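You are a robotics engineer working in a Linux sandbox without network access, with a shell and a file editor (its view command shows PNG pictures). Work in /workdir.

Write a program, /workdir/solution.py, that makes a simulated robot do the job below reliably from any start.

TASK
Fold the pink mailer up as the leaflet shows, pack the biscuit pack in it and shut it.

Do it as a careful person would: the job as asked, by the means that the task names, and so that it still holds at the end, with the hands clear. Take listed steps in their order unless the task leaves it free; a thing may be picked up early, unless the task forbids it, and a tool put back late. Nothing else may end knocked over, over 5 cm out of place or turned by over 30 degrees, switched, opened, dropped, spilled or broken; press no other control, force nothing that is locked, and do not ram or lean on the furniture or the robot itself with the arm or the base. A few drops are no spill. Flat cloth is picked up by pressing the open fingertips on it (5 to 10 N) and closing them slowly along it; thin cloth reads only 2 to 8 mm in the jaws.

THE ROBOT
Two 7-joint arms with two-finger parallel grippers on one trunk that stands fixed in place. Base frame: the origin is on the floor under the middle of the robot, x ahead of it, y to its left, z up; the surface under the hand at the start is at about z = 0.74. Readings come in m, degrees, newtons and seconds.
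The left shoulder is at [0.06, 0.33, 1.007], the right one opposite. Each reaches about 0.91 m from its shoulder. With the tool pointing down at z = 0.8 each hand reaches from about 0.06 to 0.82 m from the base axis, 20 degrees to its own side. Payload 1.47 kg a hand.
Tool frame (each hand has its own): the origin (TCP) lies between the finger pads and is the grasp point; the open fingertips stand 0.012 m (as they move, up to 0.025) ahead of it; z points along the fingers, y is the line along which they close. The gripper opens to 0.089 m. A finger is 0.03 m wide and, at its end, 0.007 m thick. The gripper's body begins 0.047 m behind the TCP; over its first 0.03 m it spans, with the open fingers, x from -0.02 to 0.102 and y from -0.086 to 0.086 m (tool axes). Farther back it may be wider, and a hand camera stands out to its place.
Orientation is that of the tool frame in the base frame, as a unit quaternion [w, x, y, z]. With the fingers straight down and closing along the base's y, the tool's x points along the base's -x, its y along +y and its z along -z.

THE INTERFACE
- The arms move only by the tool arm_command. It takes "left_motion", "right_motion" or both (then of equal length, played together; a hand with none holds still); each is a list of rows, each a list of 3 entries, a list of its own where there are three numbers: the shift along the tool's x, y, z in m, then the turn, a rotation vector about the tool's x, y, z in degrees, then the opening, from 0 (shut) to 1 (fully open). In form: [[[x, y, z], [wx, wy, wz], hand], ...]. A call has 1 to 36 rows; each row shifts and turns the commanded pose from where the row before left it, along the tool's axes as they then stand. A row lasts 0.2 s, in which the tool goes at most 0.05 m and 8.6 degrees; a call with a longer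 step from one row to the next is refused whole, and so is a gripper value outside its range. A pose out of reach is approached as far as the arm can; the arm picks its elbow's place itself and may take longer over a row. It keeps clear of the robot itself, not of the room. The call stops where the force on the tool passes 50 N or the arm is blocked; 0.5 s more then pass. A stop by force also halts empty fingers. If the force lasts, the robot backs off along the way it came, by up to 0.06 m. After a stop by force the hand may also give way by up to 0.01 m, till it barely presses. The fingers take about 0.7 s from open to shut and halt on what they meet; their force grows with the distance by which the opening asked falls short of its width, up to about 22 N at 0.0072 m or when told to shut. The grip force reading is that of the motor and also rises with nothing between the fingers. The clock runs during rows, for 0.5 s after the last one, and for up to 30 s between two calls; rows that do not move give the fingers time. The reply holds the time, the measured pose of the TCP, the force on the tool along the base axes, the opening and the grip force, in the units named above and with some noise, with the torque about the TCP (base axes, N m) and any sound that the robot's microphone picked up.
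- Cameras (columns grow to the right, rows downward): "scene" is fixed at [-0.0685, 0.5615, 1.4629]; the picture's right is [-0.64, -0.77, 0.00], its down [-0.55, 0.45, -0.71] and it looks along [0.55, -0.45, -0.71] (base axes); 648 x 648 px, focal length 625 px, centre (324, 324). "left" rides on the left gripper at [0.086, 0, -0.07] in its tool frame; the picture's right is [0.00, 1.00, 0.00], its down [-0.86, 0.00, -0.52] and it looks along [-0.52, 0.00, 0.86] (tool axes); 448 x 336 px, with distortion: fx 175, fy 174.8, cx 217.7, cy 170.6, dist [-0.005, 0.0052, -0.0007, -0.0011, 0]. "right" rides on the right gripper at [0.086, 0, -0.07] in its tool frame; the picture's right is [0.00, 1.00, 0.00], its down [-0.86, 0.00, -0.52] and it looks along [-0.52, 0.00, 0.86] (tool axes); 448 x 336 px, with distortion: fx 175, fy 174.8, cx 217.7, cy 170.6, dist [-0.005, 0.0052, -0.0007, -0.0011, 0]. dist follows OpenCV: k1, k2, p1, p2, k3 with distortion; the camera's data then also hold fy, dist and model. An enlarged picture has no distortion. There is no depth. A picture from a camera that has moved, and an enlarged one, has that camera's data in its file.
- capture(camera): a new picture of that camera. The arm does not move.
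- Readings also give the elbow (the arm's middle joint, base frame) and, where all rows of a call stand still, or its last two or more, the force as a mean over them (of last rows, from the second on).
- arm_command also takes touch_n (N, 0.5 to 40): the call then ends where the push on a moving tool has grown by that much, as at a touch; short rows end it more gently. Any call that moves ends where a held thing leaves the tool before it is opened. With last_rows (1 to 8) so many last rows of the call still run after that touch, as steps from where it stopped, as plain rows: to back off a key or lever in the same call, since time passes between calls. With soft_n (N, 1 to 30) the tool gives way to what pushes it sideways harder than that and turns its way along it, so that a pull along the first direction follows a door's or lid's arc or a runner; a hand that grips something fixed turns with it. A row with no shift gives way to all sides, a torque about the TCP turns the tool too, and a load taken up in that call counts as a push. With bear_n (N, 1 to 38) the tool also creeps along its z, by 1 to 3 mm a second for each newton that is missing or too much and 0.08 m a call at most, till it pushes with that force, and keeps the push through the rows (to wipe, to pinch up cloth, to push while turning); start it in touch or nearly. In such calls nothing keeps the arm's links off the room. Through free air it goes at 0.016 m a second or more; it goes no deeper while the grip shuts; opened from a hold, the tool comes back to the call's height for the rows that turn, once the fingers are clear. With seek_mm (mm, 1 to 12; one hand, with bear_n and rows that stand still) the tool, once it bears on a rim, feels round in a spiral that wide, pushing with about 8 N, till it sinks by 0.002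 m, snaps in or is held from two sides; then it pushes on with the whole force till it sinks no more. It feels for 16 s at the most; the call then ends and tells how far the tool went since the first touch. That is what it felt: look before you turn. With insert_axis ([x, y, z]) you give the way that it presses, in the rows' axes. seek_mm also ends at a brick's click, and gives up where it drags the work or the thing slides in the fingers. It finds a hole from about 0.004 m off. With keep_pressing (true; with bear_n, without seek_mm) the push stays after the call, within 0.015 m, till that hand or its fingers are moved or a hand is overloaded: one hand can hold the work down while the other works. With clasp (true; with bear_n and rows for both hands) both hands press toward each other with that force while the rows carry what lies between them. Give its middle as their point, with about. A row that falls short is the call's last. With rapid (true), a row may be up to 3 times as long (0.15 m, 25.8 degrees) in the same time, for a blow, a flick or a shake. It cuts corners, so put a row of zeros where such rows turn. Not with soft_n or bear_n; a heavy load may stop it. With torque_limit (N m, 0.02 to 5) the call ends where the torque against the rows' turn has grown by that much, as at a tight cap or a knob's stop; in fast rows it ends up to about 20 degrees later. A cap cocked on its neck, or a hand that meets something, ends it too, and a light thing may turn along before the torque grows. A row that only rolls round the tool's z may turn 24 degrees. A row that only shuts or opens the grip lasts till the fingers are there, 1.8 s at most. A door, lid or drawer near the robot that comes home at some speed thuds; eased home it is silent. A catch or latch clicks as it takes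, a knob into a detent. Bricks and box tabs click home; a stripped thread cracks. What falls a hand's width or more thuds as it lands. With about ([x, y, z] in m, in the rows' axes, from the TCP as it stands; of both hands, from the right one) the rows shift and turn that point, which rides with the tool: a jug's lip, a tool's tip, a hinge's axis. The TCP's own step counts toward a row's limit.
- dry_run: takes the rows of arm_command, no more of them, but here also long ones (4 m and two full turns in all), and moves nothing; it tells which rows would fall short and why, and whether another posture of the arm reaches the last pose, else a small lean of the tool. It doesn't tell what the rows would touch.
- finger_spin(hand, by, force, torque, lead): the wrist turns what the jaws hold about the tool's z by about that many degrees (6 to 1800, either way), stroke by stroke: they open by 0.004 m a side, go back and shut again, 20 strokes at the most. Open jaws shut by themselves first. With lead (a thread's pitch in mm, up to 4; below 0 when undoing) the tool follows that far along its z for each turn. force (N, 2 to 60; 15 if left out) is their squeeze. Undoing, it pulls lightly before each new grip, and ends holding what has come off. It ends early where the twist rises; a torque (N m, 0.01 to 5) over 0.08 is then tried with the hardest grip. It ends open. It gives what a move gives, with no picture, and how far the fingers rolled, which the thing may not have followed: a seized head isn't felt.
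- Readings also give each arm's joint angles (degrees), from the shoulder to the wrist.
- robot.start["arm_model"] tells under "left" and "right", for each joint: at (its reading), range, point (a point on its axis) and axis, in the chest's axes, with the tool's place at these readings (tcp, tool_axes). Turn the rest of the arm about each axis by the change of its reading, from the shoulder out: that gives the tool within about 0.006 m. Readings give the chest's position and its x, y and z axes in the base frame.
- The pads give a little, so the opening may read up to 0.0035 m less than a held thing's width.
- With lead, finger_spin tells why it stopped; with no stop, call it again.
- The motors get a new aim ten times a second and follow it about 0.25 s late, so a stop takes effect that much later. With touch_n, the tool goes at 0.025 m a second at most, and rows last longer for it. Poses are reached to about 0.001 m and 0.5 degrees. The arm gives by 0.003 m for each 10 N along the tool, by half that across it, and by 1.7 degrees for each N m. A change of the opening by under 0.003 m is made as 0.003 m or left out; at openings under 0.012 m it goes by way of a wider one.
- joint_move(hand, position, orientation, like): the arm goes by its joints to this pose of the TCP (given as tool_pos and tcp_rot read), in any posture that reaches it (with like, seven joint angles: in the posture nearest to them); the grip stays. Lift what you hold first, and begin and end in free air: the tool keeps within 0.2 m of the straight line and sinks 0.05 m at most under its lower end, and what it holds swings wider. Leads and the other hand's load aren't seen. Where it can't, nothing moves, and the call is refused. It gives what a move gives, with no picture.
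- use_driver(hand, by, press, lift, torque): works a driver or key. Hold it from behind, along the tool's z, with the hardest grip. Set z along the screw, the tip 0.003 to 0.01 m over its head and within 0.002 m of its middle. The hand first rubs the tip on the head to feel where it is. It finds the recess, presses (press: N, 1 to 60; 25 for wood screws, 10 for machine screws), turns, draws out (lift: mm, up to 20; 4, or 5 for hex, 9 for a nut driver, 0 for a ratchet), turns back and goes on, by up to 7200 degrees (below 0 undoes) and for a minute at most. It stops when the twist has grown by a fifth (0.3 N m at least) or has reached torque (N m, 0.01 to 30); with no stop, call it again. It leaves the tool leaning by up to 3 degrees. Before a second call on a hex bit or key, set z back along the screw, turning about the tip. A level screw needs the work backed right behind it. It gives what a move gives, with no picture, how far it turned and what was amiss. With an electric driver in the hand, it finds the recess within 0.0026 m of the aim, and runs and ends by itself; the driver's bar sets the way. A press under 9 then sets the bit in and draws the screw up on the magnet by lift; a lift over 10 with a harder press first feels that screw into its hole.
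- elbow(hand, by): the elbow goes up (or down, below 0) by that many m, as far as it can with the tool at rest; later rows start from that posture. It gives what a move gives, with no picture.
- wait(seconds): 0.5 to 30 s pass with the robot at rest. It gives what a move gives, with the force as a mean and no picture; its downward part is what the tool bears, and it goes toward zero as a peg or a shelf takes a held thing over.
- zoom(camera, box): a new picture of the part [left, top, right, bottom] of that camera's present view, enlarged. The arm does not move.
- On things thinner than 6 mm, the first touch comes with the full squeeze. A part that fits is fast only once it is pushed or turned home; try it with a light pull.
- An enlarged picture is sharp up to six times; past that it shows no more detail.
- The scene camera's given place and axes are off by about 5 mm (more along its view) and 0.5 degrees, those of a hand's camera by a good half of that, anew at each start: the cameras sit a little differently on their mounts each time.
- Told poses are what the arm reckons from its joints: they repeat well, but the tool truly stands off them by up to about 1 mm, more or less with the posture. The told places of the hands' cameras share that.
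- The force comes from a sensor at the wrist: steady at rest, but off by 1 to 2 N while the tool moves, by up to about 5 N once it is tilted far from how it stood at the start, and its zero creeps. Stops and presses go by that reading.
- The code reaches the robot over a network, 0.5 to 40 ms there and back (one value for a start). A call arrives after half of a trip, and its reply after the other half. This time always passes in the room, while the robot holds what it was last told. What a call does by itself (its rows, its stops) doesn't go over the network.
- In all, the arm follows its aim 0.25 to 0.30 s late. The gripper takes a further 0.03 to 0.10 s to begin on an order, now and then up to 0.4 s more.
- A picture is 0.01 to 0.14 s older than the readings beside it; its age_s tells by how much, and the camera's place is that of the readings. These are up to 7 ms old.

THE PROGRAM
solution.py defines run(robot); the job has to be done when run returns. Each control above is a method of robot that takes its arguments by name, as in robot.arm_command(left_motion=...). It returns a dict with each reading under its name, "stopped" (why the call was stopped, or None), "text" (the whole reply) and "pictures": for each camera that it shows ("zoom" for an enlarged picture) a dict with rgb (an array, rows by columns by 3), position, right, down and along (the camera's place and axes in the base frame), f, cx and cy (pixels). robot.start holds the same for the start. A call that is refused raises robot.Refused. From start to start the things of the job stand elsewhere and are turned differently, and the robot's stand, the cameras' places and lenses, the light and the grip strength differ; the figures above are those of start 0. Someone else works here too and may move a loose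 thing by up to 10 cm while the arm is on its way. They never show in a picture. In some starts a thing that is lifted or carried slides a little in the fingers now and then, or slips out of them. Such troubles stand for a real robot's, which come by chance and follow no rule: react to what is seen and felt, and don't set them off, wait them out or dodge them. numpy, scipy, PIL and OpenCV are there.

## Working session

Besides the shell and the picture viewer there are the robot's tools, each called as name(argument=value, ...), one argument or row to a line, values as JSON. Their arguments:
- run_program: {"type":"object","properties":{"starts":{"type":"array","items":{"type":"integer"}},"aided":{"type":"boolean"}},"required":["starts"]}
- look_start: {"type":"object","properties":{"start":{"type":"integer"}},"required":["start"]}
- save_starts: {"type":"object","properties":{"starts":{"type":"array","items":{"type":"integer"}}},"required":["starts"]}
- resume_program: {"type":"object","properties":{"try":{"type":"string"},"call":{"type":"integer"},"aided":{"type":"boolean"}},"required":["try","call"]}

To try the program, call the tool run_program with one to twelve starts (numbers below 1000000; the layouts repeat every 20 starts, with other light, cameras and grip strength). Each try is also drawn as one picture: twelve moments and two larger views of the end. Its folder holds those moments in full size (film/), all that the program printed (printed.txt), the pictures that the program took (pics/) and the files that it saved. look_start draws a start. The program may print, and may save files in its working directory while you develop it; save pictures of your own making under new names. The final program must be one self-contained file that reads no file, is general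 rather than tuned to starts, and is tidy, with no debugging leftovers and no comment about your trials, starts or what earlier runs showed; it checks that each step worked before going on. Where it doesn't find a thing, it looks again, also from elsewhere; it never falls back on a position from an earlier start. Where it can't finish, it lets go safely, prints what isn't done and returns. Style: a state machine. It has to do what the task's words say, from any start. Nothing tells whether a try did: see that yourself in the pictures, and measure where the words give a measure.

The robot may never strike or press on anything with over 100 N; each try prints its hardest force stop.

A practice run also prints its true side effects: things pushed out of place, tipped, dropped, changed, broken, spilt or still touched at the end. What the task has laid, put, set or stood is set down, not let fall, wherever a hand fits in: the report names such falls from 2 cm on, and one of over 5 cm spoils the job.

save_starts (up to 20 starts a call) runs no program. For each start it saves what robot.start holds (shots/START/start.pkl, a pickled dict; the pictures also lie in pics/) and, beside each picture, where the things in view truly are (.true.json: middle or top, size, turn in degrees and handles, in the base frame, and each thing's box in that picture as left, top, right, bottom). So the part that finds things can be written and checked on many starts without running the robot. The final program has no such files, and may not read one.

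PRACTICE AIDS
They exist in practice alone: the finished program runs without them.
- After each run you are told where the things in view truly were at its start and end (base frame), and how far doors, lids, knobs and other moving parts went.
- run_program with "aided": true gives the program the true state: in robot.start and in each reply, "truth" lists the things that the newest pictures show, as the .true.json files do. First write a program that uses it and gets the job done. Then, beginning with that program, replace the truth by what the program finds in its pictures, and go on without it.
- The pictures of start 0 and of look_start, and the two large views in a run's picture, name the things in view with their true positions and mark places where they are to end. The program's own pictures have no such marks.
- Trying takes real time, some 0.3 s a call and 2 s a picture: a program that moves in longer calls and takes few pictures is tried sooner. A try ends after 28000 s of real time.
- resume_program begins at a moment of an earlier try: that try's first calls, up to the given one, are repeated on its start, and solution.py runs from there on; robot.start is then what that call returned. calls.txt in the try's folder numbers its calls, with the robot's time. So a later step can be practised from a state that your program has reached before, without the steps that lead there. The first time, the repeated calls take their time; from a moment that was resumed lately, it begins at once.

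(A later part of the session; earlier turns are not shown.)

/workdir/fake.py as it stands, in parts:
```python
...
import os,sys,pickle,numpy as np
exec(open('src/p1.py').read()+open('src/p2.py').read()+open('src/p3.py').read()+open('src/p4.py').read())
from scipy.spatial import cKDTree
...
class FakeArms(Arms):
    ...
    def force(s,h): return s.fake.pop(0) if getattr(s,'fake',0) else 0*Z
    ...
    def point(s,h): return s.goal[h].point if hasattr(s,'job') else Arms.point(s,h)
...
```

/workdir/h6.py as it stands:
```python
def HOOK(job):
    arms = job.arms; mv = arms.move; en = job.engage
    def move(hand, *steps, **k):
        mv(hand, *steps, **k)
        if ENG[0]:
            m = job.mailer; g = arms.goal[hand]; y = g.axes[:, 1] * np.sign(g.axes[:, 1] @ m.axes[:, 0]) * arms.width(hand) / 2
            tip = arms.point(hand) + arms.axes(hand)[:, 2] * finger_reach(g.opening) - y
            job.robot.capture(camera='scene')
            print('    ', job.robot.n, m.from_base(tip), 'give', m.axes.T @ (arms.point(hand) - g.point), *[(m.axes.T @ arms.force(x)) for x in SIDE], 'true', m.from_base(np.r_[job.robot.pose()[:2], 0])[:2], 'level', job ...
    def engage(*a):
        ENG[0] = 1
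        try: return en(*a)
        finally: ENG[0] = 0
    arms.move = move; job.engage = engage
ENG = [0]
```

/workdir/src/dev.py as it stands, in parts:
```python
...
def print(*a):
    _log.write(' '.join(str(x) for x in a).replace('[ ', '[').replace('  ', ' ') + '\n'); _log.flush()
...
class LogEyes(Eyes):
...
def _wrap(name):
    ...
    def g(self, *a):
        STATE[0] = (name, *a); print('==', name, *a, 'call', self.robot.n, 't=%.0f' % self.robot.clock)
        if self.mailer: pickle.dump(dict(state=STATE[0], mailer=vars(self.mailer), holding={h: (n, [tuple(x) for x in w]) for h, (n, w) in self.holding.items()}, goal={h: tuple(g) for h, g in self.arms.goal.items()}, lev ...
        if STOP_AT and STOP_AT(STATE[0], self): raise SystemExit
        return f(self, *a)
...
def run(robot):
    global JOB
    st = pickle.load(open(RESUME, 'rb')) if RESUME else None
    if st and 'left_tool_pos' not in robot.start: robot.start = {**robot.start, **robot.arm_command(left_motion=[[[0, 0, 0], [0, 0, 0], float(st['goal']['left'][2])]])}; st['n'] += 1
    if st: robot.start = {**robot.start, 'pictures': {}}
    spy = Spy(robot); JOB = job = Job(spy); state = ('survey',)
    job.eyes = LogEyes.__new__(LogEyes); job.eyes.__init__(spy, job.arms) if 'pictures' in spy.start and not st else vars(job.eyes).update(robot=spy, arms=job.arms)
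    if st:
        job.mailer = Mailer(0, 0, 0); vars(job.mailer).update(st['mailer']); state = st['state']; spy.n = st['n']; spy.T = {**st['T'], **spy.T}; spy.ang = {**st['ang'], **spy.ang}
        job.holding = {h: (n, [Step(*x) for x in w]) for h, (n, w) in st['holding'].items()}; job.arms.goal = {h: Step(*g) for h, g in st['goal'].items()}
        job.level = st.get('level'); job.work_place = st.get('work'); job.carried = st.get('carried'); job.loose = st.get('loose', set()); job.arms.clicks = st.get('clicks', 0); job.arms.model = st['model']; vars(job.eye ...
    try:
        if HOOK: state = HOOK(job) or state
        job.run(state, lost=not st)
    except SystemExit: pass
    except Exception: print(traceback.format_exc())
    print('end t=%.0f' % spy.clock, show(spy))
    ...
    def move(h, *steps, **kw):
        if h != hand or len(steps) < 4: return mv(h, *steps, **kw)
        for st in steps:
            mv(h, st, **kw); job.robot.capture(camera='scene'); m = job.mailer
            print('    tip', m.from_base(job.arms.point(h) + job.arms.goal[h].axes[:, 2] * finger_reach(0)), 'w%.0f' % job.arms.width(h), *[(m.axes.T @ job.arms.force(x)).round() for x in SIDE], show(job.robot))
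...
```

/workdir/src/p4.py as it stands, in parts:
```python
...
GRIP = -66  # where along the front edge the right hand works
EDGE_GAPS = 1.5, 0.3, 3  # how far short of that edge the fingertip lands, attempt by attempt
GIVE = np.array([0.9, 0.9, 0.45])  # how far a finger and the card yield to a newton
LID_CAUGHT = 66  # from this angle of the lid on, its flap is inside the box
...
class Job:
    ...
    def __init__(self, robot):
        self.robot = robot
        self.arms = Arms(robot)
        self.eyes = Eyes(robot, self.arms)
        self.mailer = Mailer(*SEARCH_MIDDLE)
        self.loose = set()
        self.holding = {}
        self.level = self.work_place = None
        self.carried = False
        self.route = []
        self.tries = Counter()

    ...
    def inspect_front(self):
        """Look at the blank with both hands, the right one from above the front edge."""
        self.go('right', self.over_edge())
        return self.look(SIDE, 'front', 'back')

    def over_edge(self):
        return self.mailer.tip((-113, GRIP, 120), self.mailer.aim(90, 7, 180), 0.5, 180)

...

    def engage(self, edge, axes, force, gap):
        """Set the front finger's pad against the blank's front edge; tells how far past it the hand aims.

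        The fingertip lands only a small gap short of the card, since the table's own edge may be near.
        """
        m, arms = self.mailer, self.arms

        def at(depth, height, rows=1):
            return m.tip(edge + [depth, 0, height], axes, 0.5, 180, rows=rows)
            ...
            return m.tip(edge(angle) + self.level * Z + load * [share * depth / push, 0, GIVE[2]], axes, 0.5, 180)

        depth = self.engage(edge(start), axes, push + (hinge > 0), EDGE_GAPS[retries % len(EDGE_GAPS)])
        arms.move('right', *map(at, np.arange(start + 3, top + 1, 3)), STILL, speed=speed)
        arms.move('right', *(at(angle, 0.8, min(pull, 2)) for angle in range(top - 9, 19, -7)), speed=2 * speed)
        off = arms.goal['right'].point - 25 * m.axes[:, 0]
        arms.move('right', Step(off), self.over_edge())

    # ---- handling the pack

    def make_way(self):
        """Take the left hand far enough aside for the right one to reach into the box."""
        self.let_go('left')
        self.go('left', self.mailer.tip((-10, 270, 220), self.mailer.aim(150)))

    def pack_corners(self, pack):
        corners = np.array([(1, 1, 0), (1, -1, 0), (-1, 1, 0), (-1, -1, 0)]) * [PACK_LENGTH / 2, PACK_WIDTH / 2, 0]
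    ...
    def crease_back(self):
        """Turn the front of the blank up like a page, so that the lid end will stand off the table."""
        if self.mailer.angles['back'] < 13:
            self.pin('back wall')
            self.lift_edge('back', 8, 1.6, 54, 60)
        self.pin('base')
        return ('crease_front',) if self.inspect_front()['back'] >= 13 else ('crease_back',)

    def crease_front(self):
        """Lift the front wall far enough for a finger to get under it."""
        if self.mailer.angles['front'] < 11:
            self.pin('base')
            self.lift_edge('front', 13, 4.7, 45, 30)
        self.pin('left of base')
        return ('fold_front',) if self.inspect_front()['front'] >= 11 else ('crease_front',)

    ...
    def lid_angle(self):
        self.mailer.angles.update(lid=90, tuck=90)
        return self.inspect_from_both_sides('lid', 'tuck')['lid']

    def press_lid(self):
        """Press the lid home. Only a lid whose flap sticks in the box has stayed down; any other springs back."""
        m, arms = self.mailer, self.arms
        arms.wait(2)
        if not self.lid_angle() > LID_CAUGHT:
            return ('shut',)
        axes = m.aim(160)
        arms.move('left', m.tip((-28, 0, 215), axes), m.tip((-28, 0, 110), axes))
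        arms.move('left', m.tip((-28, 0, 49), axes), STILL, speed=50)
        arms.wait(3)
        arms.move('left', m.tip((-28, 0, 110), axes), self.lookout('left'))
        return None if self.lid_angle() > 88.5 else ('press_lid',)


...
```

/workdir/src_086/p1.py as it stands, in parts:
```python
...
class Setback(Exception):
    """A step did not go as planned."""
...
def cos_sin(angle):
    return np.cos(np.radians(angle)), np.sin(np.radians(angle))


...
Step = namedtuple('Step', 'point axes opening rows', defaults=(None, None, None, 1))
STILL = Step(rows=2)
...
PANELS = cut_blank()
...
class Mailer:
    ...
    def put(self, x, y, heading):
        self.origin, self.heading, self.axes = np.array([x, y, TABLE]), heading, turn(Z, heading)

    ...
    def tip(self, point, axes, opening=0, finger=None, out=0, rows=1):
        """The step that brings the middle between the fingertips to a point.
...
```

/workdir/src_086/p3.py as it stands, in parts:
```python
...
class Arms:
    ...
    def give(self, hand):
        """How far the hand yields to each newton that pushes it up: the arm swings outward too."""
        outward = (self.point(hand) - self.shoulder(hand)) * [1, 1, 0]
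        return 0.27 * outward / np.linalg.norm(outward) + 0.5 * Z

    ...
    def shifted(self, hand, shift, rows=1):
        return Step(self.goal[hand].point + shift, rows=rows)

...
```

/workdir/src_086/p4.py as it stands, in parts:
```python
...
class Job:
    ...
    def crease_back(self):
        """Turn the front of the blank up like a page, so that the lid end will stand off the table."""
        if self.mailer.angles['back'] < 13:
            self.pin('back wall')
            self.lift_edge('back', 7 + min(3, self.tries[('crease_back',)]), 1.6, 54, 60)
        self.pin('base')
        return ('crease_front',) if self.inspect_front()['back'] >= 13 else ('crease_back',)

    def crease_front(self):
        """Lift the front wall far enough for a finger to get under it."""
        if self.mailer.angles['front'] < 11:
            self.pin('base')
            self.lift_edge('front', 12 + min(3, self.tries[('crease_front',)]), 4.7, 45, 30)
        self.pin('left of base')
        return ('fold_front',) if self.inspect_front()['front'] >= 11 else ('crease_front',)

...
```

```bash
cd /workdir; python - <<'P'
s=open('src/p4.py').read()
a=s.index("    def engage(self"); b=s.index("    # ---- handling the pack")
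s=s[:a]+'''    def feel_table(self):
        """How high the table is just before the blank's front edge; None if it does not reach that far."""
        m, arms = self.mailer, self.arms

        def at(height):
            return m.tip((-113, GRIP, height), self.over_edge().axes, 0.5, 180)

        arms.move('right', at(20), at(4), STILL)
        zero = arms.force('right')
        for height in range(0, -5, -1):
            arms.move('right', at(height), STILL)
            if (arms.force('right') - zero)[2] > 2.5:
                break
        level = arms.point('right')[2] - at(0).point[2]
        arms.move('right', at(4))
        return level if level > -1.5 else None

    def draw_blank_in(self):
        """Slide the blank away from the table's edge with the hand that pins it."""
        m, arms = self.mailer, self.arms
        shift, eased = 18 * m.axes[:, 0], 14 * arms.give('left')
        arms.move('right', self.over_edge())
        arms.move('left', arms.shifted('left', eased), arms.shifted('left', eased + shift), STILL, speed=30)
        name, way_out = self.holding['left']
        self.holding['left'] = name, [step._replace(point=step.point + shift) for step in way_out]
        m.put(*(m.origin + shift)[:2], m.heading)

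    def engage(self, edge, axes, force):
        """Set the front finger's pad against the blank's front edge; tells how far past it the hand aims."""
        m, arms = self.mailer, self.arms

        def at(depth, height=-0.6, rows=1):
            return m.tip(edge + [depth, 0, height], axes, 0.5, 180, rows=rows)

        arms.move('right', at(-4, 2), STILL)
        zero, depth = arms.force('right'), 0.8 * force
        arms.move('right', at(-3, rows=2), at(depth, rows=7), STILL)
        for _ in range(4):
            felt = -(arms.force('right') - zero) @ m.axes[:, 0]
            if felt > 0.88 * force:
                return depth
            depth += min(3, 0.8 * (force - felt))
            arms.move('right', at(depth), STILL)
        raise Setback('the finger finds no hold on the front edge')

    def lift_edge(self, crease, push, pull, top, speed):
        """Swing the front edge up about a crease by friction alone, and ease it down again."""
        m, arms = self.mailer, self.arms
        self.inspect_front()
        level = self.feel_table()
        if level is None:
            return self.draw_blank_in()
        hinge = PANELS[crease].hinge[0]
        length = hinge + 105.2
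        axes, start = self.over_edge().axes, m.angles[crease] * (m.angles[crease] > 3)
        sink = min(3, length * cos_sin(start)[1])

        def edge(angle):
            c, s = cos_sin(angle)
            return np.array([hinge - length * c, GRIP, length * s - sink + level])

        def at(angle, share=1.0, pull=pull):
            c, s = cos_sin(angle)
            load = pull * min(1, (angle - start) / 14) * np.array([s, 0, c]) + push * np.array([c, 0, -s])
            return m.tip(edge(angle) + load * [share * depth / push, 0, GIVE[2]], axes, 0.5, 180)

        depth = self.engage(edge(start), axes, push + (hinge > 0))
        arms.move('right', *map(at, np.arange(start + 3, top + 1, 3)), STILL, speed=speed)
        arms.move('right', *(at(angle, 0.8, min(pull, 2)) for angle in range(top - 9, 19, -7)), speed=2 * speed)
        off = arms.goal['right'].point - 25 * m.axes[:, 0]
        arms.move('right', Step(off), self.over_edge())

'''+s[b:]
s=s.replace("self.lift_edge('back', 8, 1.6, 54, 60)","self.lift_edge('back', 7 + min(3, self.tries[('crease_back',)]), 1.6, 54, 60)")
s=s.replace("self.lift_edge('front', 13, 4.7, 45, 30)","self.lift_edge('front', 12 + min(3, self.tries[('crease_front',)]), 4.7, 45, 30)")
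s=s.replace("EDGE_GAPS = 1.5, 0.3, 3  # how far short of that edge the fingertip lands, attempt by attempt\n","")
s=s.replace("self.level = self.work_place = None","self.work_place = None")
s=s.replace("self.lid_angle() > 88.5","self.lid_angle() > 89.5")
open('src/p4.py','w').write(s)
d=open('src/dev.py').read().replace("level=self.level, ","").replace("job.level = st.get('level'); ",""); open('src/dev.py','w').write(d)
h=open('h6.py').read().replace(", 'level', job.level)",")").replace("    arms.move = move; job.engage = engage","""    ft = job.feel_table
    def feel():
        l = ft(); print('    give level', l); return l
    arms.move = move; job.engage = engage; job.feel_table = feel""")
open('h6.py','w').write(h)
P
grep -n "level" src/p4.py fake.py; grep -n "def put" -A6 src/p1.py; sed -n 120,160p fake.py | cut -c1-200; grep -n "pack\|STOP" runs/091_start208/log.txt | sed -n 1,40p | cut -c1-150
```

```text
src/p4.py:257:        level = arms.point('right')[2] - at(0).point[2]
src/p4.py:259:        return level if level > -1.5 else None
src/p4.py:293:        level = self.feel_table()
src/p4.py:294:        if level is None:
src/p4.py:303:            return np.array([hinge - length * c, GRIP, length * s - sink + level])
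src/p4.py:605:            level = s * normal[1]
src/p4.py:606:            point = point + normal * (max(3.25 * abs(level), 10.25 * level - 12 * normal[2]) - 1.5)
fake.py:138:        s.robot=FakeRobot(k); s.arms=FakeArms(s.robot); s.eyes=FakeEyes(s,k); s.holding={}; s.tries=Counter(); s.looks=Counter(); s.level=0; s.loose=set(); s.carried=False; s.route=[]; s.rolled=set()
134:    def put(self, x, y, heading):
135-        self.origin, self.heading, self.axes = np.array([x, y, TABLE]), heading, turn(Z, heading)
136-
137-    def to_base(self, points):
138-        return self.origin + np.asarray(points, float) @ self.axes.T
139-
140-    def from_base(self, points):
    def view(s,*a): pass
    def calibrate(s,*a): pass
    def measure(s,m,hands,creases):
        j=s.job; j.looks[j.now]+=1; n=j.looks[j.now]
        if j.now[0]=='crease_back' and n>1: m.angles['back']=19
        if j.now[0]=='crease_front' and n>1: m.angles['front']=15
        if j.now[0]=='square_back': m.angles['back']=80 if n==1 else 88
        return dict(m.angles)
    def find_pack(s,camera,floor=TABLE,near=None):
        import json,glob
        m=s.job.mailer
        if floor!=TABLE: return Pack(m.origin,m.heading+90,1)
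        for f in glob.glob(f'shots/{s.k}/pics/*.true.json'):
            t=json.load(open(f)); t=t['things'] if isinstance(t,dict) else t
            for x in t:
                if x['name']=='biscuit pack': return Pack(np.array(x['centre'])*1000,x['yaw'],1)
class FakeJob(Job):
    def __init__(s,k):
        s.robot=FakeRobot(k); s.arms=FakeArms(s.robot); s.eyes=FakeEyes(s,k); s.holding={}; s.tries=Counter(); s.looks=Counter(); s.level=0; s.loose=set(); s.carried=False; s.route=[]; s.rolled=set()
        x,y,h=POSES[k][:3]; s.m0=Mailer(x*1000,y*1000,np.degrees(h)); s.mailer=Mailer(x*1000,y*1000,np.degrees(h)); s.arms.begin(s,k)
    def pin(s,name):
        s.arms.fake=[0*Z,s.mailer.axes@PINS[name].force]
        Job.pin(s,name); s.arms.fake=[]
    def engage(s,edge,axes,force):
        s.arms.move('right',s.mailer.tip(edge,axes,.5,180)); return .8*force
    def go_all(s,until=None):
        state=('survey',)
        while state and state[0]!=until:
            s.now=state; s.tries[state]+=1
            if s.tries[state]>1: print('repeat',state); break
            if RECOVER and state[0]!='survey':
                s.now=('back',)+state; s.back_off()
                if s.loose: s.now=('relook',)+state; s.inspect_from_both_sides(); s.back_off()
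                s.now=state
            state=getattr(s,state[0])(*state[1:])
        return s.arms.log
def report(starts,until=None,lim=dict(arms=35,joint=15,leaflet=40,wall=30,table=25,swing=25,reach=0)):
    from multiprocessing import Pool
    with Pool(2) as p: logs=p.starmap(_go,[(k,until) for k in starts])
    keys=list(dict.fromkeys(k for l in logs for k in l))
    for key in keys:
16: STOP 62 stopped in row 12 (right hand): the force on the tool passed its limit at 50 N (the readings are from after th
24: STOP 99 stopped in row 3 (left hand): the force on the tool passed its limit at 50 N (the readings are from after the 
77:== pack call 328 t=637
78: pack 332 right [249.5 -400.2] 197 0.75 true [453. -262. 750.] -165 e[4.7 0.9] 2
79: pack 335 right [246.9 -403.3] 197 0.86 true [453. -262. 750.] -165 e[1.1 -0.8] 2
80: pack 337 right [246.7 -403.2] 197 0.84 true [453. -262. 750.] -165 e[1. -0.6] 2
82: STOP 348 stopped in row 4 (right hand): the held thing left the tool; the commanded pose is now the measured one
83:Setback in "pack": stopped in row 4 (right hand): the held thing left the tool; the commanded pose is now the measured one
86:== pack call 366 t=727
87: pack 371 right [ 54.1 -227.9] 247 0.85 true [347. -25. 750.] -114 e[2.2 -0.2] 1
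88: pack 374 right [ 52.8 -228.5] 246 0.86 true [347. -25. 750.] -114 e[0.8 -0.1] 0
89: pack 376 right [ 52.8 -228.5] 246 0.84 true [347. -25. 750.] -114 e[0.8 -0.2] 0
91: pack 389 right [-23.  2.1] 246 0.81 true [371. 214. 822.] -114 e[1.3 1.7] 0
92:== check_pack call 392 t=770
94: pack 399 left [-5.1 -1.7] 246 0.83 true [389. 205. 753.] -114 e[0.6 -1. ] 0
95: pack 400 right [-6.8 0.2] 246 0.80 true [389. 205. 753.] -114 e[-0.2 1.5] 0
102:The mailer is folded, packed and shut.
```

```bash
cd /workdir && cat F B && wc -l src/*.py
```

```text
#!/bin/bash
# final build
cd /workdir; python - <<'P'
parts=[open(f'src/p{i}.py').read().strip('\n') for i in (1,2,3,4)]
open('solution.py','w').write('\n\n\n'.join(parts)+'\n')
P
python -m py_compile solution.py
#!/bin/bash
# dev build; extra python lines as arguments
cd /workdir; cat src/p1.py src/p2.py src/p3.py src/p4.py src/dev.py > solution.py; for a in "$@"; do echo "$a" >> solution.py; done; python -m py_compile solution.py
  125 src/dev.py
  166 src/p1.py
  424 src/p2.py
  160 src/p3.py
  749 src/p4.py
 1624 total
```

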